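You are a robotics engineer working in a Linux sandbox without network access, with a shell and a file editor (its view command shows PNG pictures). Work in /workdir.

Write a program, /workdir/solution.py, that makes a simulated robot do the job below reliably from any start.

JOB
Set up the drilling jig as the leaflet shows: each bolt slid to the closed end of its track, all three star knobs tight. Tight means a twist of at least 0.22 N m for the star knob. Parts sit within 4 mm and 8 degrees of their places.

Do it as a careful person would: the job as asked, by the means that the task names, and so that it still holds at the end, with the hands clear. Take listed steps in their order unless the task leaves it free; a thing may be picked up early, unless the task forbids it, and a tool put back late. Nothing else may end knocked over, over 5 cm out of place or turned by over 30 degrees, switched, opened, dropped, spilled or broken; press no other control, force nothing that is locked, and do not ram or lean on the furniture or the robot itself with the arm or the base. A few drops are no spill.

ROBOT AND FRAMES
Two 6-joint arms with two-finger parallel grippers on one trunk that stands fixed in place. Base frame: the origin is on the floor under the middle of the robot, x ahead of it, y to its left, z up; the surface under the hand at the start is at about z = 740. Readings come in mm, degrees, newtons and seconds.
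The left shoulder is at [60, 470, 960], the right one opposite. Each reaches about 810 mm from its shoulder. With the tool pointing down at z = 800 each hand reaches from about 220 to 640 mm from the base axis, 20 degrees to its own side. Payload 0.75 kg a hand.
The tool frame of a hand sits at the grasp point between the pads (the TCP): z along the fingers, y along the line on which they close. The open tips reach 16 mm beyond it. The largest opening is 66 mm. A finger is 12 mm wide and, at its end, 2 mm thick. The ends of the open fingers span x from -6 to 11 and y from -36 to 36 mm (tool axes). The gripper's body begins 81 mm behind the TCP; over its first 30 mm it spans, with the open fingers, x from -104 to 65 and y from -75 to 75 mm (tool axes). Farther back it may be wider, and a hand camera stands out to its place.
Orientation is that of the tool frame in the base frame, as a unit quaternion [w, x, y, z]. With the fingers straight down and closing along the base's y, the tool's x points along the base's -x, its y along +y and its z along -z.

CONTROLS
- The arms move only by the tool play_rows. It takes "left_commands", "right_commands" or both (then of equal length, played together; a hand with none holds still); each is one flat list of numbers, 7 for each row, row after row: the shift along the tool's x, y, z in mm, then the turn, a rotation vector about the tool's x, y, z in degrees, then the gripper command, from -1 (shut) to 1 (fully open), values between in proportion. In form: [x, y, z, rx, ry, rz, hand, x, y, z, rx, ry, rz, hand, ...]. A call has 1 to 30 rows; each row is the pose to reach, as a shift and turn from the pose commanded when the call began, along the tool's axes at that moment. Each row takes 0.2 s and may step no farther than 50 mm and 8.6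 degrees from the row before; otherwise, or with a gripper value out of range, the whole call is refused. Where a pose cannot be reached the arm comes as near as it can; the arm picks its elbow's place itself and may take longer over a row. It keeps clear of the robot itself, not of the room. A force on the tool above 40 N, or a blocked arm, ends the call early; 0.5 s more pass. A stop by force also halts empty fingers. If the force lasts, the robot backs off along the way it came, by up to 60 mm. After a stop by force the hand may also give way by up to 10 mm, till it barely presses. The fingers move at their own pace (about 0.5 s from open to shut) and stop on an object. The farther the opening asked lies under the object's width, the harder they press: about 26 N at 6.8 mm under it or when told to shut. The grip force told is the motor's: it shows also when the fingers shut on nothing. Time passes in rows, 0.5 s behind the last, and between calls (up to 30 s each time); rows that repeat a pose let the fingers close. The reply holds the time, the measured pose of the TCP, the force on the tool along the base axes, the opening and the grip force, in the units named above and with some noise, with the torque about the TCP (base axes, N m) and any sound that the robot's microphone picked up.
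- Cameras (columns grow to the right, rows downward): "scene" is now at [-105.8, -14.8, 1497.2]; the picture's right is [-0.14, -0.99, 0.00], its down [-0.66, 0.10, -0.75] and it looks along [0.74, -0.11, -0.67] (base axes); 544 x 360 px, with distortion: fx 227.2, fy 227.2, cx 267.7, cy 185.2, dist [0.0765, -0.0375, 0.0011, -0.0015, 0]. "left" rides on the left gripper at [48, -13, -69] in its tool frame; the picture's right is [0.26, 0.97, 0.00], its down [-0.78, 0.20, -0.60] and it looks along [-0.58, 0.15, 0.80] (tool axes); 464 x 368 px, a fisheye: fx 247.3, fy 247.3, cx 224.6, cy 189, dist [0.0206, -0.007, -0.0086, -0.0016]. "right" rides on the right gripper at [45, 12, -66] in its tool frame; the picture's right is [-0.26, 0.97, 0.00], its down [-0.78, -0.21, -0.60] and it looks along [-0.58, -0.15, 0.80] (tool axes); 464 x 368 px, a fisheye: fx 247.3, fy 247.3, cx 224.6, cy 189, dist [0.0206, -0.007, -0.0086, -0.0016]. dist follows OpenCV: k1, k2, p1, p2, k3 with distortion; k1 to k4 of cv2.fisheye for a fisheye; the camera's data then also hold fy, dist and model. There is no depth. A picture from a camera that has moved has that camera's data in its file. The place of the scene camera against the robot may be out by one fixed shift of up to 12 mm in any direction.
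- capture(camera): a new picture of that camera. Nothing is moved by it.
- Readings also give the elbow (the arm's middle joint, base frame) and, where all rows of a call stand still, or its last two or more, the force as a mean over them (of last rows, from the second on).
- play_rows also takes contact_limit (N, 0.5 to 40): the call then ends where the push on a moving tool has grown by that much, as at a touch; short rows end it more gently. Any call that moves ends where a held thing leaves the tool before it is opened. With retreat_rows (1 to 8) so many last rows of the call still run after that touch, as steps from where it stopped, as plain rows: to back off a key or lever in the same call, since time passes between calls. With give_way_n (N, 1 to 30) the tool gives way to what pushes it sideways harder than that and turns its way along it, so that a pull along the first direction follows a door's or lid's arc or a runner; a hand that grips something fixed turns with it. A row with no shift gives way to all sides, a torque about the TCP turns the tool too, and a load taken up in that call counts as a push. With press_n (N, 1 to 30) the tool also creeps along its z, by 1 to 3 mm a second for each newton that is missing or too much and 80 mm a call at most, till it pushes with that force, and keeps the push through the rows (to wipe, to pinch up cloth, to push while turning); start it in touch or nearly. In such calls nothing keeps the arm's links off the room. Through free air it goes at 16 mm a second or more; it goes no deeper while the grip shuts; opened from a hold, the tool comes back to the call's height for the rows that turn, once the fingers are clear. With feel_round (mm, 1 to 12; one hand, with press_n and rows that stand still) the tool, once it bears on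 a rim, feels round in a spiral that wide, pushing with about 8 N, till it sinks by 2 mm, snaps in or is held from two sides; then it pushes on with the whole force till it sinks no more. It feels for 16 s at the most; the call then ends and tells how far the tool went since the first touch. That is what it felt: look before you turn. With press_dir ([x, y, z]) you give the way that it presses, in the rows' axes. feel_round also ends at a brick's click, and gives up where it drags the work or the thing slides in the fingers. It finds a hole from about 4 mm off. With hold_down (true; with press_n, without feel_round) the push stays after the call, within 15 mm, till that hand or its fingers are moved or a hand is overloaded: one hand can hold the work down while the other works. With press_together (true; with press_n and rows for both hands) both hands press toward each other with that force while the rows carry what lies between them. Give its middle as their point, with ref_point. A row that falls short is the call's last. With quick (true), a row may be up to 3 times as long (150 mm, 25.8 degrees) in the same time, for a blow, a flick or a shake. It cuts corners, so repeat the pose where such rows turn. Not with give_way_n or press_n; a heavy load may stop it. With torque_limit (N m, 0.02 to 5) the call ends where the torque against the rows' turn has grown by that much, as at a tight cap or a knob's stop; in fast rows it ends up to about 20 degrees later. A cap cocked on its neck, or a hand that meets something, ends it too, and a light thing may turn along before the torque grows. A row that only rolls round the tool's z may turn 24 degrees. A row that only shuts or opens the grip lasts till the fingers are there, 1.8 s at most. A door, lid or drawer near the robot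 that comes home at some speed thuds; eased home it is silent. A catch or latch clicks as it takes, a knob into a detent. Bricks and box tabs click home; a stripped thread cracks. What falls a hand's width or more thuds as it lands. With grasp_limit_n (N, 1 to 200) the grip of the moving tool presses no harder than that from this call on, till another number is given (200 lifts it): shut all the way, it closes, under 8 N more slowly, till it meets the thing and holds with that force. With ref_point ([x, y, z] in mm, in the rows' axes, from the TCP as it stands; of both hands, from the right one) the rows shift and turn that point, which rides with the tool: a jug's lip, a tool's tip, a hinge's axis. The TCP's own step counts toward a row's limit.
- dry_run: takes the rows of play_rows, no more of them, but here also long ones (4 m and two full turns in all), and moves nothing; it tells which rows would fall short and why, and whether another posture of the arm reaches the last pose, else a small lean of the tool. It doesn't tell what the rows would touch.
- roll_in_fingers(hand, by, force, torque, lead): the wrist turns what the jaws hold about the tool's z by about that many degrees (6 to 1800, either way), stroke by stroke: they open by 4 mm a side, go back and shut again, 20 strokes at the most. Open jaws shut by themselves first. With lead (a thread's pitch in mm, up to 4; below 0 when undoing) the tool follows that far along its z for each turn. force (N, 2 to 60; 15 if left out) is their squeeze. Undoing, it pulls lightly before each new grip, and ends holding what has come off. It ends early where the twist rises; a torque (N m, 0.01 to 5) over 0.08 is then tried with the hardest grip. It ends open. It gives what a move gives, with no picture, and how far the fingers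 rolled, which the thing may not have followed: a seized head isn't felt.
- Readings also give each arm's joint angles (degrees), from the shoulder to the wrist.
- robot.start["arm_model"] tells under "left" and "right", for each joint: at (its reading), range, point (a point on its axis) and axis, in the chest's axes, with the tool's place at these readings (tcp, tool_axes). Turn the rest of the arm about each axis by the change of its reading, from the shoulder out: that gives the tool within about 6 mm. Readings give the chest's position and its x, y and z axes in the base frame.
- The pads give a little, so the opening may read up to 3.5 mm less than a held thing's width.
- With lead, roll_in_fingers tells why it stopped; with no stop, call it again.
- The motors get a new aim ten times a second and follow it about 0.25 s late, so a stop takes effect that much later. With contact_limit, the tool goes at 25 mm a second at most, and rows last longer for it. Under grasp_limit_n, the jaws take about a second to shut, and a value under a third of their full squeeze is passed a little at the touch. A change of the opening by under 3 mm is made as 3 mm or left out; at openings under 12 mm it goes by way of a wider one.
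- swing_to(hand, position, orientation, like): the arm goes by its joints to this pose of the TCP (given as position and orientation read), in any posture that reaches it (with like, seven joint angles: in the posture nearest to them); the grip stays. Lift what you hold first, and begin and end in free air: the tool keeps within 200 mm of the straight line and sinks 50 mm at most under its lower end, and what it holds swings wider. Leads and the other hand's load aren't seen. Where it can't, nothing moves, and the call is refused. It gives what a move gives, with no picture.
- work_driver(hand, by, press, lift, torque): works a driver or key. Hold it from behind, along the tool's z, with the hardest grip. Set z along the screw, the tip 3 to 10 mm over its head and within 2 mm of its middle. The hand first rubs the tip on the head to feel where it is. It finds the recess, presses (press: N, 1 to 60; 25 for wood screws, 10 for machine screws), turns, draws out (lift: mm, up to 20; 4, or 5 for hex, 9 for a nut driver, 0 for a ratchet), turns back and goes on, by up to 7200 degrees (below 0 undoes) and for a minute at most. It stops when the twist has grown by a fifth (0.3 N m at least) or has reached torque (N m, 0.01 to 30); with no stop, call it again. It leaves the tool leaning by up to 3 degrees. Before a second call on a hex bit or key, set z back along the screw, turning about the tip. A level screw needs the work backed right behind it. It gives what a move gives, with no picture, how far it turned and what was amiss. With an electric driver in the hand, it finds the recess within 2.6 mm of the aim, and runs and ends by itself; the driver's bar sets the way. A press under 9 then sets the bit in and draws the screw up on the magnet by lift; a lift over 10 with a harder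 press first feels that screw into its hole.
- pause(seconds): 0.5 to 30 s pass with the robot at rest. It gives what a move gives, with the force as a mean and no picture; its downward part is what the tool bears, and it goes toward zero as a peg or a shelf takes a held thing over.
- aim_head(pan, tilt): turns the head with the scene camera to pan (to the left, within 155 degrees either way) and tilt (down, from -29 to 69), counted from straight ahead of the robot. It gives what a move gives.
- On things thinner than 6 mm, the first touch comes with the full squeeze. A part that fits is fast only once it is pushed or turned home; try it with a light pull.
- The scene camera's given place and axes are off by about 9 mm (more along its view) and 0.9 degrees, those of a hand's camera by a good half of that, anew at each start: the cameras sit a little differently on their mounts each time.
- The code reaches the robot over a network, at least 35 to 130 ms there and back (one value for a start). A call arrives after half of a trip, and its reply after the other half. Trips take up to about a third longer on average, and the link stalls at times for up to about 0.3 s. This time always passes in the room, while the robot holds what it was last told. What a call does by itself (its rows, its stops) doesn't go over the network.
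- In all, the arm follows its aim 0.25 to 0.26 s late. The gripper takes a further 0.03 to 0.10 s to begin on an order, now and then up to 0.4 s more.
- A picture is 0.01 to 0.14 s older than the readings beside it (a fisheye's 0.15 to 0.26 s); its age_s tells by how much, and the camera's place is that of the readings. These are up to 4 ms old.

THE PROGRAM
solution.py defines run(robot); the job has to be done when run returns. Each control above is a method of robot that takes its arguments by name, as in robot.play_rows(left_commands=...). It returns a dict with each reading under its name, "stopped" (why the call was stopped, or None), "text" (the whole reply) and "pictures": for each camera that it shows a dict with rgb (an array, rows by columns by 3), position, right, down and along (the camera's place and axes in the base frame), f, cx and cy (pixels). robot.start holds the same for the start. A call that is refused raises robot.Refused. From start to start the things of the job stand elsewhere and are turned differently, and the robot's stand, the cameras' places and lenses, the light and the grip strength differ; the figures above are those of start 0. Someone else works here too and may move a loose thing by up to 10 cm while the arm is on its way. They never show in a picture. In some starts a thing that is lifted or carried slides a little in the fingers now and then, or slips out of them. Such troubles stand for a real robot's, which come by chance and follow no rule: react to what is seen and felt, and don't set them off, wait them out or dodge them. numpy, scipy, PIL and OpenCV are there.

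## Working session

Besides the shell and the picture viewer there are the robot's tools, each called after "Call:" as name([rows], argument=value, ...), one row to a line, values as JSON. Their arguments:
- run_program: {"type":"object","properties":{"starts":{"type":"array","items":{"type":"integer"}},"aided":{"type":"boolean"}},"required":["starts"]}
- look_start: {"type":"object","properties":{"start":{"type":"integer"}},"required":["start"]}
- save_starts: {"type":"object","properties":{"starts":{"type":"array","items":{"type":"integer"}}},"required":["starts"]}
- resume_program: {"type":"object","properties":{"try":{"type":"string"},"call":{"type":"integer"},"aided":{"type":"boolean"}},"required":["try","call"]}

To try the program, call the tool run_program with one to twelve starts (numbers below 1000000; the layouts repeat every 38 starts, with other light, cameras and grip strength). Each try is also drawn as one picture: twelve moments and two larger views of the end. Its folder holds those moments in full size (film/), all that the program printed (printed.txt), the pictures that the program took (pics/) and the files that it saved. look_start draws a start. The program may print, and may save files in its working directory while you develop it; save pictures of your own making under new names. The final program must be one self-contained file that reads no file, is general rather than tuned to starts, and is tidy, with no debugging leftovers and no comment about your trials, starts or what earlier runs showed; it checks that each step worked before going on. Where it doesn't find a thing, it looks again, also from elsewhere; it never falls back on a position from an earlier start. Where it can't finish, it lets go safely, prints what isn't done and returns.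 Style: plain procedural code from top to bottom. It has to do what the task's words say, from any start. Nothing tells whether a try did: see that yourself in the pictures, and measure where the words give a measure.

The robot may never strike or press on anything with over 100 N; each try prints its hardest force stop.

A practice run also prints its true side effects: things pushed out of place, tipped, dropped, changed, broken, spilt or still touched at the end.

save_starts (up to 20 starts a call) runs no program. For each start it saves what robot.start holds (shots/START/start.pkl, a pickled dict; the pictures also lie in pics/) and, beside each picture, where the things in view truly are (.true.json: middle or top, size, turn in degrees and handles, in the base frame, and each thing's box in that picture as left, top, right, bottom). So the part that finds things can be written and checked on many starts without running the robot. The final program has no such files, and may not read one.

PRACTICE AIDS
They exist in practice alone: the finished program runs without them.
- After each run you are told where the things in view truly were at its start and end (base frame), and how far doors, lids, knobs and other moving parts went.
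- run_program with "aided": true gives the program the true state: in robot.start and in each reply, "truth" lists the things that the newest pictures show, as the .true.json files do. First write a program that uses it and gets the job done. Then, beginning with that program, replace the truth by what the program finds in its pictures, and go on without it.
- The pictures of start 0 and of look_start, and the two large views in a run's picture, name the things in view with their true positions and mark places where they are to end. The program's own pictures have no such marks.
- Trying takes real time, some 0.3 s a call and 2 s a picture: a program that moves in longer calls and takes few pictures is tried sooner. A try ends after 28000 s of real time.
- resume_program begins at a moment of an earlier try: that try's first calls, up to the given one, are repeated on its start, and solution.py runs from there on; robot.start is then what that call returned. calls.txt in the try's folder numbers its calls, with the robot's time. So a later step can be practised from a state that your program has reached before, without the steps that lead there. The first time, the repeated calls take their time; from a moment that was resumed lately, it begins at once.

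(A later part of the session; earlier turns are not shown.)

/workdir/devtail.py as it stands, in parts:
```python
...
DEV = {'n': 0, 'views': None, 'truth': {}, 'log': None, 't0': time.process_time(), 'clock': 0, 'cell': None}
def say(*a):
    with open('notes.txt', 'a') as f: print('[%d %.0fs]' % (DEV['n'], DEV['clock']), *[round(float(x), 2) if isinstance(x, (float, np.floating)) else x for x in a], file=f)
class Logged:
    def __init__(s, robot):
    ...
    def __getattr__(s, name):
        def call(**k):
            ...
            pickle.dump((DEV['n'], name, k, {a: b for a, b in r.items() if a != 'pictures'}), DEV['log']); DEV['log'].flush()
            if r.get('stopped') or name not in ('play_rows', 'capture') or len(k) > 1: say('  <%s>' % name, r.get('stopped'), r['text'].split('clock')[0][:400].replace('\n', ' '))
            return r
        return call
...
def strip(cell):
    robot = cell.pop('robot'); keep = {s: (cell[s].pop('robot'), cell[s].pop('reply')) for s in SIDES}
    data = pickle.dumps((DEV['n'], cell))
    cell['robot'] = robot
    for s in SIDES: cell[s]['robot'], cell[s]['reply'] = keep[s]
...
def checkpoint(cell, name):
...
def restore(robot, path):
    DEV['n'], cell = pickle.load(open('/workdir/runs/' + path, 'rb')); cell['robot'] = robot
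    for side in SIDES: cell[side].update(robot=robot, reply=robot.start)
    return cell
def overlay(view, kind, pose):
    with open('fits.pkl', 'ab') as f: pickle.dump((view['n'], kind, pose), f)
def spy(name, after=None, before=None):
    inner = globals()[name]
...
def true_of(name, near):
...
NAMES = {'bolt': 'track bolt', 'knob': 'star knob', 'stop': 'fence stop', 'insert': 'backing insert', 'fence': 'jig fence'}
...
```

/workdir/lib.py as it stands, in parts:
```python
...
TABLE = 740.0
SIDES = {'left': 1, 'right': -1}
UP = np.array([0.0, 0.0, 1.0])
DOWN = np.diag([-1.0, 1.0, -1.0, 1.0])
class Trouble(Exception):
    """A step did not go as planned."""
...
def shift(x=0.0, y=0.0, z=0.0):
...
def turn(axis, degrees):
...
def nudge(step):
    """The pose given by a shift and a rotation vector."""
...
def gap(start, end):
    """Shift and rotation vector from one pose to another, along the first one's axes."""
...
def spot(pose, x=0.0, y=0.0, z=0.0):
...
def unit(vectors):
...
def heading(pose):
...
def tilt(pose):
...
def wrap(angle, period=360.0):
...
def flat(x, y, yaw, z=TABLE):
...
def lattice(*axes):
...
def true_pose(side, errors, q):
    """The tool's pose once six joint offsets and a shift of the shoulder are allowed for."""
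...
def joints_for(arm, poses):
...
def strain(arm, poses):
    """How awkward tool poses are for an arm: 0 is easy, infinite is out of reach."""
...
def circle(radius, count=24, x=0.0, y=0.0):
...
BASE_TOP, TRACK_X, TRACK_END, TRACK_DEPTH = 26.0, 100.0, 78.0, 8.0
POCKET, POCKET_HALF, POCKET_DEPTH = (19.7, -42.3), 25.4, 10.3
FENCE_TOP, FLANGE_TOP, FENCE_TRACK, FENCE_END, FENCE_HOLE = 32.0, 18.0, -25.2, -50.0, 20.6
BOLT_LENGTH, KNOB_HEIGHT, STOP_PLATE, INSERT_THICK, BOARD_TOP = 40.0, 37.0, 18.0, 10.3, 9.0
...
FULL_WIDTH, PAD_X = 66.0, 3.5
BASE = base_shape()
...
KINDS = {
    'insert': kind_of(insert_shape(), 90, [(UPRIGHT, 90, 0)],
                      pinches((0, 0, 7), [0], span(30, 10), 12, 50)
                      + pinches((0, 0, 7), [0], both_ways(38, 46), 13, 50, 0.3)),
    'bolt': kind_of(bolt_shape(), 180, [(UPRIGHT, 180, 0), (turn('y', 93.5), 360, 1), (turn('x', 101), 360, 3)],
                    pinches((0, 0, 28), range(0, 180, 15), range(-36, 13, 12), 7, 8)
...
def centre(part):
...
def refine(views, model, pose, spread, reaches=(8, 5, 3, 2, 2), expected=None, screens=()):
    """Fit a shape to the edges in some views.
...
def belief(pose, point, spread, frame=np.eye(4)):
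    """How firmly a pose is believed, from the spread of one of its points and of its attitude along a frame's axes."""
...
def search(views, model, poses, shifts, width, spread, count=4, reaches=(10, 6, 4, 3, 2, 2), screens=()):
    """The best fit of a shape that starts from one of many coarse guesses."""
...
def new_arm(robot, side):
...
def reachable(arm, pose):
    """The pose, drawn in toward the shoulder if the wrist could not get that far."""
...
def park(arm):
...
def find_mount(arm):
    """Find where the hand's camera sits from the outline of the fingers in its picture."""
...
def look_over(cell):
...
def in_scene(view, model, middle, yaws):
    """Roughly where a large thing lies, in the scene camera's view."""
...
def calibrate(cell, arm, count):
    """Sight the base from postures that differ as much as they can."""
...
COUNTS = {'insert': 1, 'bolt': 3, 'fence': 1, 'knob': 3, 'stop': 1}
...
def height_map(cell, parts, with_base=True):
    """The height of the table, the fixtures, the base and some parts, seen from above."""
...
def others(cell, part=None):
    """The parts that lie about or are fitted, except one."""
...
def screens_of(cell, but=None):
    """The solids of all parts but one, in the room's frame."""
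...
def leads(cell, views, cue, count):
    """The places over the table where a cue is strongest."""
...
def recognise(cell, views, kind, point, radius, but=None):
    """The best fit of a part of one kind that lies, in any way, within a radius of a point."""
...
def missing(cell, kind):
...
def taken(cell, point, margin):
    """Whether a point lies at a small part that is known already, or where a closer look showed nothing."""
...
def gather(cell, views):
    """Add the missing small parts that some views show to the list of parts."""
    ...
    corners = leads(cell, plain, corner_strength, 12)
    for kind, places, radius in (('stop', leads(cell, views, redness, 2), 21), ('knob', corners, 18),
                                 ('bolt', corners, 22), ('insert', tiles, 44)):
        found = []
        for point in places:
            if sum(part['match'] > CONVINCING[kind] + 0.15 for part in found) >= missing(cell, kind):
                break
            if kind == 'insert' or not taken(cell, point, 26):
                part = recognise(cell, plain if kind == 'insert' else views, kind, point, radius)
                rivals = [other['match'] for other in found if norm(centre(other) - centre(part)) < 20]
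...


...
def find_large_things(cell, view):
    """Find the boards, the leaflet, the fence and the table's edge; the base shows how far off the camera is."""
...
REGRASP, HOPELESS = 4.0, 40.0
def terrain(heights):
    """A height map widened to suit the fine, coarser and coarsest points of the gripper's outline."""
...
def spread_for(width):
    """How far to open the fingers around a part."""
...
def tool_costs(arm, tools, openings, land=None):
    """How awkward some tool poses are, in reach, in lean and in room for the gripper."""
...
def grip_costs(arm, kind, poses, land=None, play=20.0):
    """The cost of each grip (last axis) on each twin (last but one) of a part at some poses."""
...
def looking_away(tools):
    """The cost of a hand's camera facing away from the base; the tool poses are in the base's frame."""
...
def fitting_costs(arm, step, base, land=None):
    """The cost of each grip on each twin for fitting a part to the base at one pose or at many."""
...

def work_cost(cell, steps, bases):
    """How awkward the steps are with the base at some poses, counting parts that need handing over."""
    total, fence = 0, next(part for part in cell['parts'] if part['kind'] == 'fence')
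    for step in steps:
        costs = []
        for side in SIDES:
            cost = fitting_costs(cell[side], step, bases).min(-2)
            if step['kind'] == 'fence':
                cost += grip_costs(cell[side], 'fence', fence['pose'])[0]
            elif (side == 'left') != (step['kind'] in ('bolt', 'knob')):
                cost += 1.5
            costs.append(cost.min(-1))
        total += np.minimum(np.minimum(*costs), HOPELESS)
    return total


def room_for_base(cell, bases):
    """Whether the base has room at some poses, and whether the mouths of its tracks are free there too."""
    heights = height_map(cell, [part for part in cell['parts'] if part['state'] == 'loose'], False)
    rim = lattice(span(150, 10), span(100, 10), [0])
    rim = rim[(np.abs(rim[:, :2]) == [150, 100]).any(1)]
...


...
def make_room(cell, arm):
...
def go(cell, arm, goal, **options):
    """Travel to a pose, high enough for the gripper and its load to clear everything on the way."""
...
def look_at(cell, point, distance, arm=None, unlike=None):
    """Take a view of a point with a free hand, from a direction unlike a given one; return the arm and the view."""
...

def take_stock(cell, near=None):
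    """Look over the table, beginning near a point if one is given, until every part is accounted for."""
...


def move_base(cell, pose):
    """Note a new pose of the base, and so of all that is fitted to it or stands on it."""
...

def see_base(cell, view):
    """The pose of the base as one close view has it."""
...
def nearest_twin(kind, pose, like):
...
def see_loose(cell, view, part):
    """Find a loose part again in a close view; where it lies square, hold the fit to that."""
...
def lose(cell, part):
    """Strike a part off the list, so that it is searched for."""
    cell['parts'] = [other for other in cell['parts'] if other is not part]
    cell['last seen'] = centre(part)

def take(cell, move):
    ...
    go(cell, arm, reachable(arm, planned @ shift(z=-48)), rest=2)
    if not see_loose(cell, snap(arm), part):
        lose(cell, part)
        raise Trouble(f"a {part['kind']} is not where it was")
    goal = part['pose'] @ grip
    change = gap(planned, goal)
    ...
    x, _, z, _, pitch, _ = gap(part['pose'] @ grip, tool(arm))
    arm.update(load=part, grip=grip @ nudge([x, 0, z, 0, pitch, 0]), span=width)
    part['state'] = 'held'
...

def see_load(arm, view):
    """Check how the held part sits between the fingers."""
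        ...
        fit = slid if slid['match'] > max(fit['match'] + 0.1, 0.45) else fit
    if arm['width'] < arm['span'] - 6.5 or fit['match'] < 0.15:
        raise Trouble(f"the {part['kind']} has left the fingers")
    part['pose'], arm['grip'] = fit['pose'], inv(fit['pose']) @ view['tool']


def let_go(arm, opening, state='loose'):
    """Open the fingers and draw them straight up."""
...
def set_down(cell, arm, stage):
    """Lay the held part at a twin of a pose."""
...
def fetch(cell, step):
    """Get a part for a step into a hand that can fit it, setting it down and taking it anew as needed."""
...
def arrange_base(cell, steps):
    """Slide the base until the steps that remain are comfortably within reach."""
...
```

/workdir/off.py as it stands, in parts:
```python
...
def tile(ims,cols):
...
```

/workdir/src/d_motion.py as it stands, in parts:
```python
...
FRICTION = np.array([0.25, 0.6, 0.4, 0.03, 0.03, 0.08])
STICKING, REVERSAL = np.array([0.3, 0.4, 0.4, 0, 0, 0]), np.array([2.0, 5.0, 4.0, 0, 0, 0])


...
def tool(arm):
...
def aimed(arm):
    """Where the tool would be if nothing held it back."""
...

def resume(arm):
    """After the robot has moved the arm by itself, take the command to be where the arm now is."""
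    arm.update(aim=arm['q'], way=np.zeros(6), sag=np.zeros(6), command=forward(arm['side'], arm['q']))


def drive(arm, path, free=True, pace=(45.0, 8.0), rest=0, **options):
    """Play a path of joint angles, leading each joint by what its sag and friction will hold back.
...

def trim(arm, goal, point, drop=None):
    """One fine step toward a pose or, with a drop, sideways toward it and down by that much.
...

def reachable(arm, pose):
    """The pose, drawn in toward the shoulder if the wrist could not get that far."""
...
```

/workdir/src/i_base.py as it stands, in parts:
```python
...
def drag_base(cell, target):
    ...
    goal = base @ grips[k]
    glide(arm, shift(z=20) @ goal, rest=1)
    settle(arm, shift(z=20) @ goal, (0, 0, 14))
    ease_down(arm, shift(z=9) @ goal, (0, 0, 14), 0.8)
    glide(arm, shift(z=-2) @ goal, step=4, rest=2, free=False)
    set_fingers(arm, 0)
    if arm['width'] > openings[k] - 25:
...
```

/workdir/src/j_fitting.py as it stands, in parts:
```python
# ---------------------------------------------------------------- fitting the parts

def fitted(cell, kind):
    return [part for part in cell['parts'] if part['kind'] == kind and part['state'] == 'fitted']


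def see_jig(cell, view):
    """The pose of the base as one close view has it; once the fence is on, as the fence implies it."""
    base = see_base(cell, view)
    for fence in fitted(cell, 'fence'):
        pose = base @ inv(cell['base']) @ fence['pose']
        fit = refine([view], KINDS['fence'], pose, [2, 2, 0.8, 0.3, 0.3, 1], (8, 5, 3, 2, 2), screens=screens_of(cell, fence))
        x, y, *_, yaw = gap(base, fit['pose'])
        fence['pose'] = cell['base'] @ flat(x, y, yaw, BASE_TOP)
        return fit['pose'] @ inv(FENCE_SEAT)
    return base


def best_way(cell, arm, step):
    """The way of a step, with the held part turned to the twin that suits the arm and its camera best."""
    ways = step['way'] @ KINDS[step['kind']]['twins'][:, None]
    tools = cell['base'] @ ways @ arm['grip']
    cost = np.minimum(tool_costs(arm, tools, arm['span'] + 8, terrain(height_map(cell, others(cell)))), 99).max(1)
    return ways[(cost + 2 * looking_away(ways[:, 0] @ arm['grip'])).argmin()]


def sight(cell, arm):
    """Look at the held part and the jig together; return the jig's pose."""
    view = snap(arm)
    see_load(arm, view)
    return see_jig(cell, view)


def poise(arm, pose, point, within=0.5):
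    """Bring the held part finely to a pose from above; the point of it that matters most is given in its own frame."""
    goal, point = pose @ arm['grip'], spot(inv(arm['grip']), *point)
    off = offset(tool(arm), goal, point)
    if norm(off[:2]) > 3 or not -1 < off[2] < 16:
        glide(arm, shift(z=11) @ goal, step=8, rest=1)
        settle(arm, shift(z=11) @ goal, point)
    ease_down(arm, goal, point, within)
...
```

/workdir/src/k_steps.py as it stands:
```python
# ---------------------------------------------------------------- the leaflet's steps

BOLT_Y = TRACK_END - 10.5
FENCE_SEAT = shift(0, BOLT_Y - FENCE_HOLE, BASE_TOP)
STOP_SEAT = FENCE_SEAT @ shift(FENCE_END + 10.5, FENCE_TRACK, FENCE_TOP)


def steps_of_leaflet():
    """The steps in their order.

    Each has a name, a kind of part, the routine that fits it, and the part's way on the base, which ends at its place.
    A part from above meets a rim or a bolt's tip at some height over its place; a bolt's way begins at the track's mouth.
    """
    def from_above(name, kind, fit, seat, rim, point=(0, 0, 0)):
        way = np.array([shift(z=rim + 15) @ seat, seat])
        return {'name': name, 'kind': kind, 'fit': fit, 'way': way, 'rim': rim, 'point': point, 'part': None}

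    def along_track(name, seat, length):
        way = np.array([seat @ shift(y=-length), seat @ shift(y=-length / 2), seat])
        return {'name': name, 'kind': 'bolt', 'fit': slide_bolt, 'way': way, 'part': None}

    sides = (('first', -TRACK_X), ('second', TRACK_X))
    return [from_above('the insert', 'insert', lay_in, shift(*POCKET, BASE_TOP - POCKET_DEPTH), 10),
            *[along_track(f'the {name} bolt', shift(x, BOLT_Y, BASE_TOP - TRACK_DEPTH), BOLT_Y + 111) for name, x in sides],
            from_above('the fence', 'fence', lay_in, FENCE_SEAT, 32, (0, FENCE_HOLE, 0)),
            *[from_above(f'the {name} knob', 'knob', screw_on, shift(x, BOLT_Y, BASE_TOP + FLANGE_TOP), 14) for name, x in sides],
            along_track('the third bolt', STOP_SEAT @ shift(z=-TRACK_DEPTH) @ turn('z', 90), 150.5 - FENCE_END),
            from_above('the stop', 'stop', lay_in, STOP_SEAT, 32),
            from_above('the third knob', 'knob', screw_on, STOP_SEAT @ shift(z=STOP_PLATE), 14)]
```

```bash
cd /workdir && cp -r src tmp/src_before_rewrite && python - <<'E'
p='src/d_motion.py'; s=open(p).read()
s=s.replace("STICKING, REVERSAL = np.array([0.3, 0.4, 0.4, 0, 0, 0]), np.array([2.0, 5.0, 4.0, 0, 0, 0])\n","")
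a=s.index('def trim(arm'); b=s.index('def reachable')
s=s[:a]+'''def ease(arm, way, step=3.0, free=False, **options):
    """Shift the tool's aim by a short way along the room's axes."""
    glide(arm, shift(*way) @ aimed(arm), step, free=free, **options)


def swivel(arm, point, moves):
    """Shift a point of the tool by x and y and turn it about the upright, with the wrist alone, which does not stick."""
    now = tool(arm)
    rates = [offset(true_pose(arm['side'], arm['errors'], arm['q'] + step), now, point)[[0, 1, 5]] for step in np.eye(6)[3:]]
    drive(arm, [arm['aim'] + np.r_[0, 0, 0, move @ inv(rates)] for move in np.array(moves)], free=False)


def trim(arm, goal, point, tries=3):
    """Line a point of the tool up with a pose, at whatever height it is."""
    for _ in range(tries):
        off = offset(tool(arm), goal, point)
        if norm(off[:2]) < 0.4 and abs(off[5]) < 0.3:
            break
        swivel(arm, point, [-off[[0, 1, 5]]])


def poise(arm, goal, point):
    """Come straight down on a pose, so that the joints are set for going on downward."""
    glide(arm, shift(z=10) @ goal, step=8, rest=1)
    settle(arm, shift(z=10) @ goal, point)
    ease(arm, -offset(tool(arm), goal, point)[2] * UP, free=True)
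    trim(arm, goal, point, 1)


def pressing(arm, point):
    """How far under a point of the tool its aim lies; each millimetre makes about two newtons."""
    return offset(tool(arm), aimed(arm), point)[2]


def roll(arm, angle, **options):
    """Turn the last joint alone to an angle; return the twist that the tool meets there."""
    drive(arm, np.linspace(arm['aim'], np.r_[arm['aim'][:5], angle], 2 + int(abs(angle - arm['aim'][5]) / 110))[1:],
          free=False, pace=(45.0, 21.0), **options)
    return arm['reply'][arm['side'] + '_ft_torque'][2]


'''+s[b:]
s=s.replace('''            resume(arm)
            raise Trouble(''','''            resume(arm)
            if 'torque_limit' in options and 'torque' in reply['stopped']:
                return
            raise Trouble(''')
open(p,'w').write(s)

p='src/i_base.py'; s=open(p).read()
s=s.replace('''    glide(arm, shift(z=20) @ goal, rest=1)
    settle(arm, shift(z=20) @ goal, (0, 0, 14))
    ease_down(arm, shift(z=9) @ goal, (0, 0, 14), 0.8)
    glide(arm, shift(z=-2) @ goal, step=4, rest=2, free=False)
''','''    poise(arm, shift(z=9) @ goal, (0, 0, 14))
    trim(arm, goal, (0, 0, 14), 1)
    ease(arm, -(offset(tool(arm), goal, (0, 0, 14))[2] + 2) * UP, rest=2)
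''')
open(p,'w').write(s)

open('src/j_fitting.py','w').write('''# ---------------------------------------------------------------- fitting the parts

BOLT_Y, THIRD_BOLT_X = TRACK_END - 10.5, FENCE_END + 10.5
SEATS = {'fence': shift(0, BOLT_Y - FENCE_HOLE, BASE_TOP)}
SEATS['stop'] = SEATS['fence'] @ shift(THIRD_BOLT_X, FENCE_TRACK, FENCE_TOP)
PECKS = [(0, 0, 0), (0, 0, 0), (1.6, 0, 0), (-1.6, 0, 0), (0, 1.6, 0), (0, -1.6, 0), (0, 0, 0.9), (0, 0, -0.9)]
WIGGLE = np.r_[np.c_[circle(3, 8), np.tile([1, 1, -1, -1], 2)], np.zeros((1, 3))]


def see_jig(cell, view):
    """The pose of the base as one close view has it, and as the fence and the stop imply it once they are on."""
    jig = {'base': see_base(cell, view)}
    for kind, spread in (('fence', [2, 2, 0.8, 0.3, 0.3, 1]), ('stop', [3, 1, 0.8, 0.5, 0.5, 2])):
        for part in others(cell):
            if part['kind'] == kind and part['state'] == 'fitted':
                pose = jig['base'] @ inv(cell['base']) @ part['pose']
                fit = refine([view], KINDS[kind], pose, spread, (10, 7, 5, 3, 2, 2), screens=screens_of(cell, part))
                pose = fit['pose'] if fit['match'] > 0.3 else pose
                x, y, *_, yaw = gap(jig['base'], pose)
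                part['pose'] = cell['base'] @ flat(x, y, yaw, SEATS[kind][2, 3])
                jig[kind] = pose @ inv(SEATS[kind])
                say('  ', kind, gap(jig['base'] @ SEATS[kind], pose), fit['match']); overlay(view, kind, pose)
    return jig


def best_way(cell, arm, step):
    """The way of a step, with the held part turned to the twin that suits the arm and its camera best."""
    ways = step['way'] @ KINDS[step['kind']]['twins'][:, None]
    tools = cell['base'] @ ways @ arm['grip']
    cost = tool_costs(arm, tools, arm['span'] + 8, terrain(height_map(cell, others(cell)))).max(1)
    if not np.isfinite(cost.min()):
        raise Trouble(f"{step['name']} cannot be fitted as it is held")
    return ways[(cost + 2 * looking_away(ways[:, 0] @ arm['grip'])).argmin()]


def sight(cell, arm, step):
    """Look at the held part and the jig together; return the jig's pose as what bears the part implies it."""
    view = snap(arm)
    see_load(arm, view)
    return see_jig(cell, view)[step['on']]


def sink(arm, goal, point, height):
    """Lower the held part to a height over the goal, with a wiggle where it is held up; tell whether it got there."""
    wiggles = 0
    for _ in range(14):
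        off = offset(tool(arm), goal, point)
        say('  sink', off, pressing(arm, point))
        if off[2] < height:
            return True
        if pressing(arm, point) < 3.5:
            trim(arm, goal, point, int(height < 0 < off[2]))
            ease(arm, -2.5 * UP)
        elif wiggles < 2:
            swivel(arm, point, WIGGLE)
            wiggles += 1
        else:
            break
    return False


def thread_on(cell, arm, step):
    """Lower the held part until it has passed the rim of its pocket or the tip of its bolt; return the tool's pose at the seat."""
    seat = best_way(cell, arm, step)[-1]
    go(cell, arm, cell['base'] @ shift(z=step['rim'] + 22) @ seat @ arm['grip'], rest=2)
    jig, middle = sight(cell, arm, step), spot(seat, *step['point'])
    for x, y, yaw in PECKS:
        rim = shift(*middle + 0.5 * step['toward']) @ flat(x, y, yaw, step['rim']) @ shift(*-middle) @ seat
        poise(arm, jig @ shift(z=4.5) @ rim @ arm['grip'], spot(inv(arm['grip']), *step['point']))
        jig = sight(cell, arm, step)
        goal, point = jig @ rim @ arm['grip'], spot(inv(arm['grip']), *step['point'])
        say(' hover', x, y, yaw, offset(tool(arm), goal, point))
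        if norm(offset(tool(arm), goal, point)[:2]) < 3.5:
            trim(arm, goal, point)
            if sink(arm, goal, point, -4.5):
                return jig @ shift(*1.5 * step['toward']) @ seat @ arm['grip'], point
        ease(arm, (8 + pressing(arm, point)) * UP)
    raise Trouble(f"{step['name']} does not go on")


def lay_in(cell, arm, step):
    """Lower the insert into its pocket, or the fence or the stop over the bolts."""
    goal, point = thread_on(cell, arm, step)
    for height in (12, 0):
        if offset(aimed(arm), goal, point)[2] > height:
            trim(arm, goal, point, 1)
            ease(arm, (height - 1.5 - offset(aimed(arm), goal, point)[2]) * UP)
    if not sink(arm, goal, point, 2.2):
        raise Trouble(f"{step['name']} sticks on its way down")
    step['part'] = arm['load']
    let_go(arm, arm['span'] + 10, 'fitted')
    step['part']['pose'] = nearest_twin(step['kind'], cell['base'] @ step['way'][-1], step['part']['pose'])


def see_fitted(cell, view, part, guesses, spread):
    """Find a fitted part among some guessed poses."""
    screens = screens_of(cell, part) + [planes @ inv(cell['base']) for planes in BASE['solids'] if part['kind'] == 'bolt']
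    fit = search([view], KINDS[part['kind']], guesses, np.zeros((1, 3)), 1.2, spread, min(len(guesses), 4), (8, 6, 4, 3, 2, 2), screens)
    overlay(view, part['kind'], fit['pose'])
    return fit


def give_up_on(cell, step, reason):
    """Take a part that is not in its place for a lost one, so that the step is begun anew."""
    lose(cell, step['part'])
    step['part'] = None
    raise Trouble(f"{step['name']} {reason}")


def check_seat(cell, step):
    """See that a part lies flat on its seat."""
    view = look_at(cell, centre(step['part']), 190)[1]
    seat = see_jig(cell, view)[step['on']] @ step['way'][-1]
    fit = see_fitted(cell, view, step['part'], [seat], [3, 3, 3, 3, 3, 3])
    off = gap(seat, fit['pose'])
    say(' seat', off, fit['match'])
    if fit['match'] < 0.25 or abs(off[2]) > 3.5 or norm(off[3:5]) > 5 or norm(off[:2]) > 9:
        give_up_on(cell, step, 'does not lie on its seat')


# ---------------------------------------------------------------- the bolts

PUSH_OPENING = 36.0
PUSHES = np.array([shift(0, -4, TRACK_DEPTH + 5 + abs(pitch) / 12) @ turn('z', yaw) @ turn('x', lean) @ turn('y', pitch)
                   @ turn('z', 90 - 90 * s) @ DOWN @ shift(-PAD_X, s * PUSH_OPENING / 2, -16)
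                   for yaw in span(20, 10) for lean in (2, 10, 20) for pitch in span(36, 12) for s in (-1, 1)])


def enter_track(cell, arm, step):
    """Put the bolt's head into the mouth of a track, until it can stand there by itself.

    Its nose is set lightly against the track's end, a little too high, and slides down until it slips in.
    """
    mouth = best_way(cell, arm, step)[0]

    def at(depth, height):
        return jig @ shift(*depth * step['toward'] + height * UP) @ mouth @ arm['grip']

    jig = cell['base']
    go(cell, arm, at(-10, 22), rest=2)
    jig = sight(cell, arm, step)
    for lowest in (-0.8, -2, 0.5, -0.8, -3, 0.5):
        along = jig[:3, :3] @ step['toward']
        poise(arm, at(-7, lowest + 6), spot(inv(arm['grip'])))
        jig = sight(cell, arm, step)
        point = spot(inv(arm['grip']))
        for depth in (-1.5, 4.5):
            off = offset(tool(arm), at(depth, lowest + 5), point)
            ease(arm, -(off[:3] @ along) * along - max(off[2], 0) * UP)
            say('  near', gap(at(0, 0) @ inv(arm['grip']), tool(arm) @ inv(arm['grip'])))
            trim(arm, shift(*(offset(tool(arm), at(0, 0), point)[:3] @ along) * along) @ at(0, 0), point, 2 * (depth < 0))
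        for _ in range(7):
            if offset(tool(arm), at(0, lowest), point)[2] < 0 or pressing(arm, point) > 3.2:
                break
            ease(arm, 0.5 * along - 1.5 * UP)
            say('  enter', gap(at(0, 0) @ inv(arm['grip']), tool(arm) @ inv(arm['grip'])), pressing(arm, point))
        ease(arm, 3 * along + (max(pressing(arm, point), 0) + 0.3) * UP)
        ease(arm, (1 - offset(aimed(arm), at(16, 0), point)[:3] @ along) * along, rest=2)
        view = snap(arm)
        jig = see_jig(cell, view)[step['on']]
        off = offset(view['tool'], at(0, 0), point)[:3]
        say(' entered', gap(at(0, 0) @ inv(arm['grip']), view['tool'] @ inv(arm['grip'])))
        if off @ along > 11 and abs(off[2]) < 3.5:
            step['part'] = arm['load']
            let_go(arm, 24, 'fitted')
            step['part']['pose'] = cell['base'] @ shift(*(off @ along) * step['toward']) @ mouth
            return
        ease(arm, -24 * along, step=4)
    raise Trouble(f"{step['name']} does not enter its track")


def track_to_go(cell, view, step, reach):
    """How far a bolt in its track is seen to be from the closed end; return that and the jig's pose."""
    jig, seat = see_jig(cell, view)[step['on']], step['way'][-1]
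    guess = spot(inv(cell['base'] @ seat) @ step['part']['pose'])[1]
    for reach in (reach, 200):
        places = np.unique(np.clip(guess + span(reach, 1), spot(inv(seat) @ step['way'][0])[1], 2))
        fit = see_fitted(cell, view, step['part'], [jig @ seat @ shift(y=y) for y in places], [0.7, 3, 0.7, 2, 1, 1])
        say(' in track', gap(jig @ seat, fit['pose']), fit['match'])
        if fit['match'] > 0.27:
            y = spot(inv(jig @ seat) @ fit['pose'])[1]
            step['part']['pose'] = cell['base'] @ seat @ shift(y=y)
            return -y, jig
    give_up_on(cell, step, 'is not in its track')


def push_home(cell, step):
    """Push a bolt along its track, low on its shank and with the inside of one finger, so that it cannot bind."""
    seat, bolt = step['way'][-1], step['part']
    left = norm(spot(bolt['pose']) - spot(cell['base'] @ seat))
    tools = np.array([seat @ shift(y=-y) for y in np.linspace(left + 8, 0, 5)])[:, None] @ PUSHES
    land = terrain(height_map(cell, others(cell, bolt)))
    costs = np.array([tool_costs(cell[side], cell['base'] @ tools, PUSH_OPENING, land).max(0) for side in SIDES])
    costs += looking_away(tools).max(0) + 2 * PUSHES[:, 0, 1] ** 2
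    costs += [[0.5 * (norm(spot(tool(cell[side])) - spot(bolt['pose'])) > 150)] for side in SIDES]
    a, k = np.unravel_index(costs.argmin(), costs.shape)
    say('push', a, costs.min(), 180 - tilt(PUSHES[k]))
    if not np.isfinite(costs[a, k]):
        raise Trouble(f"{step['name']} cannot be reached")
    arm = cell[list(SIDES)[a]]

    def at(to_go, height=0):
        return jig @ seat @ shift(0, -to_go, height) @ PUSHES[k]

    jig, arm['opening'] = cell['base'], PUSH_OPENING
    go(cell, arm, at(left + 10, 38), rest=2)
    left, jig = track_to_go(cell, snap(arm), step, 12)
    for _ in range(4):
        if left < 1.5:
            return
        glide(arm, at(left + 9, 36), step=10)
        poise(arm, at(left + 9, 0.5), (0, 0, 16))
        for to_go in np.linspace(left, 4, 2 + int(left / 45)):
            glide(arm, at(to_go), step=7, rest=1)
        jig = see_jig(cell, snap(arm))[step['on']]
        for to_go in (0, -2, -3):
            trim(arm, at(to_go), (0, 0, 16), 1)
        glide(arm, at(8, 2), step=8)
        glide(arm, at(8, 34), step=10, rest=2)
        bolt['pose'] = cell['base'] @ seat
        left, jig = track_to_go(cell, snap(arm), step, 40)
    if left > 2.5:
        raise Trouble(f"{step['name']} does not reach the end of its track")


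# ---------------------------------------------------------------- the knobs

ROLL_LIMIT, TWIST, KNOB_OPENING = 166.0, 0.33, 56.0
KNOB_HOLD = shift(z=KNOB_HEIGHT + 1) @ DOWN


def start_knob(cell, arm, step):
    """Set a knob on its bolt and, pressing lightly, turn it as far as the wrist goes, so that the thread takes."""
    goal, point = thread_on(cell, arm, step)
    ease(arm, -np.clip(offset(aimed(arm), goal, point)[2] - 4.5, 0, 4) * UP)
    say(' pressing', offset(tool(arm), goal, point), pressing(arm, point), arm['q'][5])
    roll(arm, ROLL_LIMIT)
    step['part'] = arm['load']
    step['part'].update(pose=tool(arm) @ inv(arm['grip']), state='fitted')
    arm['load'] = None
    set_fingers(arm, KNOB_OPENING)


def see_knob(cell, arm, step):
    """Look at a knob on its bolt, with the camera toward the jig; return its seat and how it stands off that."""
    turns = np.arange(-ROLL_LIMIT, ROLL_LIMIT, 10)
    tools = inv(cell['base']) @ tool(arm) @ np.array([turn('z', angle - arm['q'][5]) for angle in turns])
    roll(arm, turns[(4 * looking_away(tools) + turns / 1000 - (tools[:, :2, 0] @ unit(tools[0, :2, 3]))).argmin()])
    view, knob = snap(arm), step['part']
    jig = see_jig(cell, view)
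    seat = jig[step['on']] @ step['way'][-1]
    guesses = [seat @ shift(z=z) @ turn('z', yaw) for z in (0, 3.5, 7) for yaw in range(0, 60, 6)]
    fit = see_fitted(cell, view, knob, guesses, belief(seat, (0, 0, 30), [2, 2, 3, 1.5, 1.5, 8]))
    off = gap(seat, fit['pose'])
    say(' knob', off, fit['match'], gap(jig[step['track']] @ step['way'][-1], fit['pose'])[:2])
    if fit['match'] < 0.3 or norm(off[:2]) > 6 or off[2] > 11:
        give_up_on(cell, step, 'is not on its bolt')
    knob['pose'] = fit['pose']
    return jig[step['track']] @ step['way'][-1], off[2]


def tighten(cell, step):
    """Turn a knob stroke by stroke until it is tight, drawing its bolt toward the closed end all the while."""
    knob, seat = step['part'], cell['base'] @ step['way'][-1]
    arm = min((cell[side] for side in SIDES), key=lambda arm: norm(spot(tool(arm)) - spot(seat)))
    if norm(spot(tool(arm)) - spot(seat @ KNOB_HOLD)) > 20:
        holds = seat @ KINDS['knob']['twins'] @ KNOB_HOLD
        arm = min((cell[side] for side in SIDES), key=lambda arm: strain(arm, holds).min())
        if not np.isfinite(strain(arm, holds).min()):
            raise Trouble(f"{step['name']} cannot be reached")
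        arm['opening'] = KNOB_OPENING
        go(cell, arm, shift(z=25) @ holds[strain(arm, holds).argmin()], rest=2)
    tight, idle, loosened = False, [], 0
    for _ in range(20):
        seat, height = see_knob(cell, arm, step)
        toward = cell['base'][:3, :3] @ step['toward']
        to_go = (spot(seat) - spot(knob['pose'])) @ toward
        if tight and height < 3 and to_go < 2.2 + 0.6 * loosened:
            let_go(arm, KNOB_OPENING)
            return
        axis = spot(knob['pose'], z=30) + np.clip(to_go + 0.7, 0.7, 3.5) * toward
        holds = flat(*axis[:2], heading(knob['pose']), seat[2, 3] + 1) @ KINDS['knob']['twins'] @ KNOB_HOLD
        angles = joints_for(arm, holds)[:, 5]
        first = (np.where(np.abs(angles) < ROLL_LIMIT, angles if tight else -angles, -999)).argmax()
        idle.append(abs(roll(arm, angles[first])))
        if norm(offset(tool(arm), holds[first], (0, 0, 8)) * [1, 1, 1, 2, 2, 0]) > 4:
            glide(arm, holds[first], step=6, rest=1)
        trim(arm, holds[first], (0, 0, 8), 2)
        say('  hold', offset(tool(arm), holds[first], (0, 0, 8)), 'to go', to_go, 'idle', idle[-1])
        set_fingers(arm, 0)
        if arm['width'] < 30:
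            raise Trouble(f"{step['name']} is not between the fingers")
        if tight:
            roll(arm, angles[first] - 150)
            tight, loosened = False, loosened + 1
        else:
            twist = roll(arm, ROLL_LIMIT - 25, torque_limit=0.18) - np.median(idle)
            say('  stroke', arm['q'][5], twist, arm['width'])
            for _ in range(7 * bool(arm['reply']['stopped'])):
                twist = roll(arm, min(arm['aim'][5] + 6, ROLL_LIMIT + 4), rest=2) - np.median(idle)
                say('  twist', arm['q'][5], twist, arm['width'])
                if not 0.1 < twist < TWIST + 0.05:
                    break
            tight = twist > TWIST
        set_fingers(arm, KNOB_OPENING)
    raise Trouble(f"{step['name']} does not get tight")


''')

open('src/k_steps.py','w').write('''# ---------------------------------------------------------------- the leaflet's steps

def steps_of_leaflet():
    """The steps in their order.

    Each has a name, a kind of part, what bears that part, a routine that places it and one that finishes and checks the step,
    the part's way on the base, which ends at its seat, and the direction toward the closed end of the track concerned.
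    A part from above meets a rim or a bolt's tip at some height over its seat; a bolt's way begins at the track's mouth.
    """
    def step(name, kind, on, routines, way, toward, **more):
        return dict(more, name=name, kind=kind, on=on, place=routines[0], finish=routines[1], way=np.array(way),
                    toward=np.array([*toward, 0.0]), part=None, done=False)

    def laid(name, kind, on, seat, toward, rim, point=(0, 0, 0)):
        return step(name, kind, on, (lay_in, check_seat), [shift(z=rim + 15) @ seat, seat], toward, rim=rim, point=point)

    def bolt(name, on, seat, toward, length):
        return step(name, 'bolt', on, (enter_track, push_home), [seat @ shift(y=-k * length) for k in (1, 0.5, 0)], toward)

    def knob(name, on, track, seat, toward):
        return step(name, 'knob', on, (start_knob, tighten), [shift(z=29) @ seat, seat], toward, rim=14, point=(0, 0, 0), track=track)

    sides = (('first', -TRACK_X), ('second', TRACK_X))
    return [laid('the insert', 'insert', 'base', shift(*POCKET, BASE_TOP - POCKET_DEPTH), (0, 0), 10),
            *[bolt(f'the {name} bolt', 'base', shift(x, BOLT_Y, BASE_TOP - TRACK_DEPTH), (0, 1), BOLT_Y + 111) for name, x in sides],
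            laid('the fence', 'fence', 'base', SEATS['fence'], (0, 1), 32, (0, FENCE_HOLE, 0)),
            *[knob(f'the {name} knob', 'fence', 'base', shift(x, BOLT_Y, BASE_TOP + FLANGE_TOP), (0, 1)) for name, x in sides],
            bolt('the third bolt', 'fence', SEATS['stop'] @ shift(z=-TRACK_DEPTH) @ turn('z', 90), (-1, 0), 161 - THIRD_BOLT_X),
            laid('the stop', 'stop', 'fence', SEATS['stop'], (-1, -1), 32),
            knob('the third knob', 'stop', 'fence', SEATS['stop'] @ shift(z=STOP_PLATE), (-1, 0))]


''')
E
grep -n "FENCE_SEAT\|STOP_SEAT\|fitted(" src/*.py
```

```text
src/j_fitting.py:95:def see_fitted(cell, view, part, guesses, spread):
src/j_fitting.py:114:    fit = see_fitted(cell, view, step['part'], [seat], [3, 3, 3, 3, 3, 3])
src/j_fitting.py:178:        fit = see_fitted(cell, view, step['part'], [jig @ seat @ shift(y=y) for y in places], [0.7, 3, 0.7, 2, 1, 1])
src/j_fitting.py:253:    fit = see_fitted(cell, view, knob, guesses, belief(seat, (0, 0, 30), [2, 2, 3, 1.5, 1.5, 8]))
```

```bash
cd /workdir && python - <<'E'
p='src/j_fitting.py'; s=open(p).read()
s=s.replace('''def give_up_on(cell, step, reason):
    """Take a part that is not in its place for a lost one, so that the step is begun anew."""
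    lose(cell, step['part'])
    step['part'] = None
''','''def give_up_on(cell, step, fit, reason):
    """Take a part that is not in its place for a loose or a lost one, so that the step is begun anew."""
    if fit['match'] > 0.5:
        step['part'].update(pose=fit['pose'], state='loose')
    else:
        lose(cell, step['part'])
    step['part'] = None
''')
s=s.replace("give_up_on(cell, step, '","give_up_on(cell, step, fit, '")
s=s.replace("roll(arm, turns[(4 * looking_away(tools) + turns / 1000 - (tools[:, :2, 0] @ unit(tools[0, :2, 3]))).argmin()])","roll(arm, turns[(turns / 1000 - tools[:, :2, 0] @ unit(tools[0, :2, 3])).argmin()])")
open(p,'w').write(s)

p='src/g_plan.py'; s=open(p).read()
a=s.index('def work_cost'); b=s.index('def room_for_base')
s=s[:a]+'''def work_cost(cell, steps, bases):
    """How awkward the steps are with the base at some poses, counting parts that need handing over.

    The knobs count most, as the hand cannot lean for them.
    """
    total = 0
    for step in steps:
        costs = []
        for side in SIDES:
            cost = fitting_costs(cell[side], step, bases).min(-2) * (4 if step['kind'] == 'knob' else 1)
            if step['kind'] == 'fence':
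                cost += sum(grip_costs(cell[side], 'fence', part['pose'])[0] for part in others(cell) if part['kind'] == 'fence')
            elif (side == 'left') != (step['kind'] in ('bolt', 'knob')):
                cost += 1.5
            costs.append(cost.min(-1))
        total += np.minimum(np.minimum(*costs), HOPELESS)
    return total


'''+s[b:]
open(p,'w').write(s)

p='src/f_survey.py'; s=open(p).read()
s=s.replace('''    for kind, places, radius in (('stop', leads(cell, views, redness, 2), 21), ('knob', corners, 18),
                                 ('bolt', corners, 22), ('insert', tiles, 44)):
        found = []
''','''    for kind, places, radius in (('fence', tiles, 44), ('stop', leads(cell, views, redness, 2), 21), ('knob', corners, 18),
                                 ('bolt', corners, 22), ('insert', tiles, 44)):
        found = []
''')
s=s.replace('''            if kind == 'insert' or not taken(cell, point, 26):
                part = recognise(cell, plain if kind == 'insert' else views, kind, point, radius)''','''            if places is tiles or not taken(cell, point, 26):
                part = recognise(cell, plain if places is tiles else views, kind, point, radius)''')
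open(p,'w').write(s)

p='src/h_handling.py'; s=open(p).read()
a=s.index('def take_stock'); b=s.index('def move_base')
s=s[:a]+'''def take_stock(cell):
    """Look over the table until every part is accounted for, first where one was last seen, and each time from other places."""
    zones = [lattice([380, 500, 620], [240 * s, 410 * s], [TABLE + 10])[[0, 2, 4, 5, 3, 1]] for s in (1, -1)]
    zones += [lattice([350, 470, 590], [-80, 80], [TABLE + 10])[[1, 3, 5, 4, 2, 0]]]
    for near in cell['last seen'][-1:]:
        zones.sort(key=lambda zone: norm(zone.mean(0) - near))
        zones.insert(0, lattice(near[0] + span(50, 100), near[1] + span(50, 100), [TABLE + 10])[[0, 1, 3, 2]])
    aside = np.r_[circle(30, 5)[2 * cell['vain searches'] % 5], 0] * (cell['vain searches'] > 0)
    for zone in zones:
        if any(missing(cell, kind) for kind in COUNTS):
            gather(cell, [look_at(cell, point + aside, 235)[1] for point in zone])
    if any(missing(cell, kind) for kind in COUNTS):
        cell['vain searches'] += 1
        cell['false leads'].clear()


'''+s[b:]
s=s.replace("cell['last seen'] = centre(part)","cell['last seen'].append(centre(part))")
s=s.replace('''    if not see_loose(cell, snap(arm), part):
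        lose(cell, part)
        raise Trouble(f"a {part['kind']} is not where it was")
''','''    view = snap(arm)
    if not see_loose(cell, view, part):
        if not see_loose(cell, look_at(cell, centre(part), 190, arm, spot(view['eye']))[1], part):
            lose(cell, part)
            cell['false leads'].append(centre(part))
            raise Trouble(f"a {part['kind']} is not where it was")
        arm['opening'] = spread_for(width)
        go(cell, arm, reachable(arm, planned @ shift(z=-48)), rest=2)
''')
s=s.replace("arm.update(load=part, grip=grip @ nudge([x, 0, z, 0, pitch, 0]), span=width)","arm.update(load=part, grip=grip @ nudge([x, 0, z, 0, pitch, 0]), span=width, origin=part['pose'])")
s=s.replace('''    if arm['width'] < arm['span'] - 6.5 or fit['match'] < 0.15:
        raise Trouble(f"the {part['kind']} has left the fingers")
    part['pose'], arm['grip'] = fit['pose'], inv(fit['pose']) @ view['tool']
''','''    if not holding(arm):
        raise Trouble(f"the {part['kind']} has left the fingers")
    part['pose'] = fit['pose'] if fit['match'] > 0.2 else pose
    arm['grip'] = inv(part['pose']) @ view['tool']
''')
s=s.replace('''def see_load(arm, view):''','''def holding(arm):
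    return arm['width'] > arm['span'] - 6.5


def see_load(arm, view):''')
open(p,'w').write(s)
E
rm src/y_begin.py
cat > src/z_run.py <<'E'
# ---------------------------------------------------------------- the job

def get_bearings(cell):
    """Learn how the cameras and arms are off, and where the large things lie."""
    for side in SIDES:
        park(cell[side])
        set_fingers(cell[side], FULL_WIDTH)
        find_mount(cell[side])
    cell['robot'].aim_head(pan=0, tilt=52)
    scene = look_over(cell)
    cell['base'] = in_scene(scene, BASE, (490, 40, TABLE), range(0, 360, 6))['pose']
    cell['base places'].append([*cell['base'][:2, 3], heading(cell['base'])])
    for side in SIDES:
        calibrate(cell, cell[side], 4)
        park(cell[side])
    find_large_things(cell, scene)


def free_hands(cell):
    """Put back what a hand still holds, and draw the hands up."""
    for arm in (cell[side] for side in SIDES):
        if arm['load'] and not holding(arm):
            arm['load']['pose'] = tool(arm) @ inv(arm['grip'])
            lose(cell, arm['load'])
            arm['load'] = None
        if arm['load']:
            set_down(cell, arm, arm['origin'])
        elif tool(arm)[2, 3] < TABLE + 130:
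            let_go(arm, min(arm['width'] + 12, FULL_WIDTH))


def regain_bearings(cell, steps):
    """After a trouble, find the base again, and have the bolts that are not yet covered checked once more."""
    try:
        see_jig(cell, look_at(cell, spot(cell['base'], z=BASE_TOP), 230)[1])
    except Trouble:
        make_room(cell, None)
        move_base(cell, in_scene(look_over(cell), BASE, spot(cell['base']), heading(cell['base']) + span(60, 6))['pose'])
        see_jig(cell, look_at(cell, spot(cell['base'], z=BASE_TOP), 200)[1])
    for step in [step for step in steps if step['part']][::-1]:
        if step['kind'] != 'bolt':
            break
        step['done'] = False


def do_step(cell, step):
    if step['part'] is None:
        step['place'](cell, fetch(cell, step), step)
    step['finish'](cell, step)
    step['done'] = True


def run(robot):
    cell = {'robot': robot, 'sightings': [], 'base places': [], 'parts': [], 'fixtures': {},
            'last seen': [], 'false leads': [], 'vain searches': 0}
    cell.update({side: new_arm(robot, side) for side in SIDES})
    steps = steps_of_leaflet()
    work(cell, steps)


def work(cell, steps):
    for _ in range(16):
        try:
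            if 'edge' in cell:
                free_hands(cell)
                regain_bearings(cell, steps)
            else:
                get_bearings(cell)
            take_stock(cell)
            arrange_base(cell, [step for step in steps if not step['done']])
            for step in steps:
                if not step['done']:
                    do_step(cell, step)
            break
        except (Trouble, cell['robot'].Refused) as trouble:
            print('Trouble:', trouble)
    for _ in range(3):
        try:
            free_hands(cell)
            make_room(cell, None)
            break
        except (Trouble, cell['robot'].Refused) as trouble:
            print('Trouble:', trouble)
    undone = [step['name'] for step in steps if not step['done']]
    print('Not done: ' + ', '.join(undone) if undone else 'The jig is set up.')
E
cat > x8.py <<'E'
def rel_truth(cell):
    b=true_of('jig base',spot(cell['base']))
    if not b: return
    for flip in (0,180):
        B=flat(*b['centre'][:2],b['yaw']+flip)
        if abs(wrap(heading(B)-heading(cell['base'])))<90: break
    say('   true',*['%s %s %d %d;'%(t['name'].split()[1],np.round(p).astype(int),round(wrap(t['yaw']-heading(B))),t['tilt']) for t in DEV['truth'] for p in [spot(inv(B),*t['centre'])] if t['name'] in NAMES.values() and abs(p[0])<170 and abs(p[1])<130])
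def _d0(cell,step): checkpoint(cell,'%d'%DEV['n']); say('STEP',step['name'])
spy('do_step',lambda r,m,cell,step: rel_truth(cell),_d0)
def _f(r,m,cell,step): checkpoint(cell,'%d'%DEV['n'])
spy('fetch',_f)
_print=print
def print(*a,**k):
    _print(*a,**k)
    if not k: say('PRINT',*a)
_work=work
def work(cell,steps):
    cell['steps']=steps
    try: _work(cell,steps)
    except Exception: say('CRASH',traceback.format_exc())
    say('cpu',time.process_time()-DEV['t0'])
_run=run
def run(robot): _run(Logged(robot))
E
cat > build.py <<'E'
import sys,glob
s=''.join(open(f).read() for f in sorted(glob.glob('/workdir/src/[a-z]_*.py')))
open('/workdir/lib.py','w').write(s)
if len(sys.argv)>1:
    if sys.argv[1]!='final': s+=''.join(open(f).read()+'\n' for f in ['/workdir/devtail.py']+sys.argv[1:])
    open('/workdir/solution.py','w').write(s); compile(s,'solution.py','exec')
E
python - <<'E'
p='/workdir/devtail.py'; s=open(p).read()
s=s.replace("def say(*a):\n    with open('notes.txt', 'a') as f: print('[%d %.0fs]' % (DEV['n'], DEV['clock']), *[round(float(x), 2) if isinstance(x, (float, np.floating)) else x for x in a], file=f)",
"def say(*a):\n    with open('notes.txt', 'a') as f: f.write(' '.join(['[%d %.0fs]' % (DEV['n'], DEV['clock'])] + [str(round(float(x), 2) if isinstance(x, (float, np.floating)) else x) for x in a]) + '\\n')")
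s=s.replace("if r.get('stopped') or name not in ('play_rows', 'capture') or len(k) > 1: say('  <%s>' % name, r.get('stopped'), r['text'].split('clock')[0][:400].replace('\\n', ' '))","if r.get('stopped') or r.get('heard'): say('  <%s>' % name, (r.get('stopped') or '').split(';')[0], r.get('heard') or '')")
s=s.replace("""    data = pickle.dumps((DEV['n'], cell))
""","""    steps = cell['steps']; cell['steps'] = [(t['part'], t['done']) for t in steps]
    data = pickle.dumps((DEV['n'], cell)); cell['steps'] = steps
""")
s=s.replace("""reply=robot.start)
""","""reply=robot.start)
    steps = steps_of_leaflet()
    for t, (part, done) in zip(steps, cell['steps']): t.update(part=part, done=done)
    cell['steps'] = steps
""")
open(p,'w').write(s)
E
python build.py x8.py; python -m pyflakes solution.py 2>/dev/null | head
```

```text
(no output)
```

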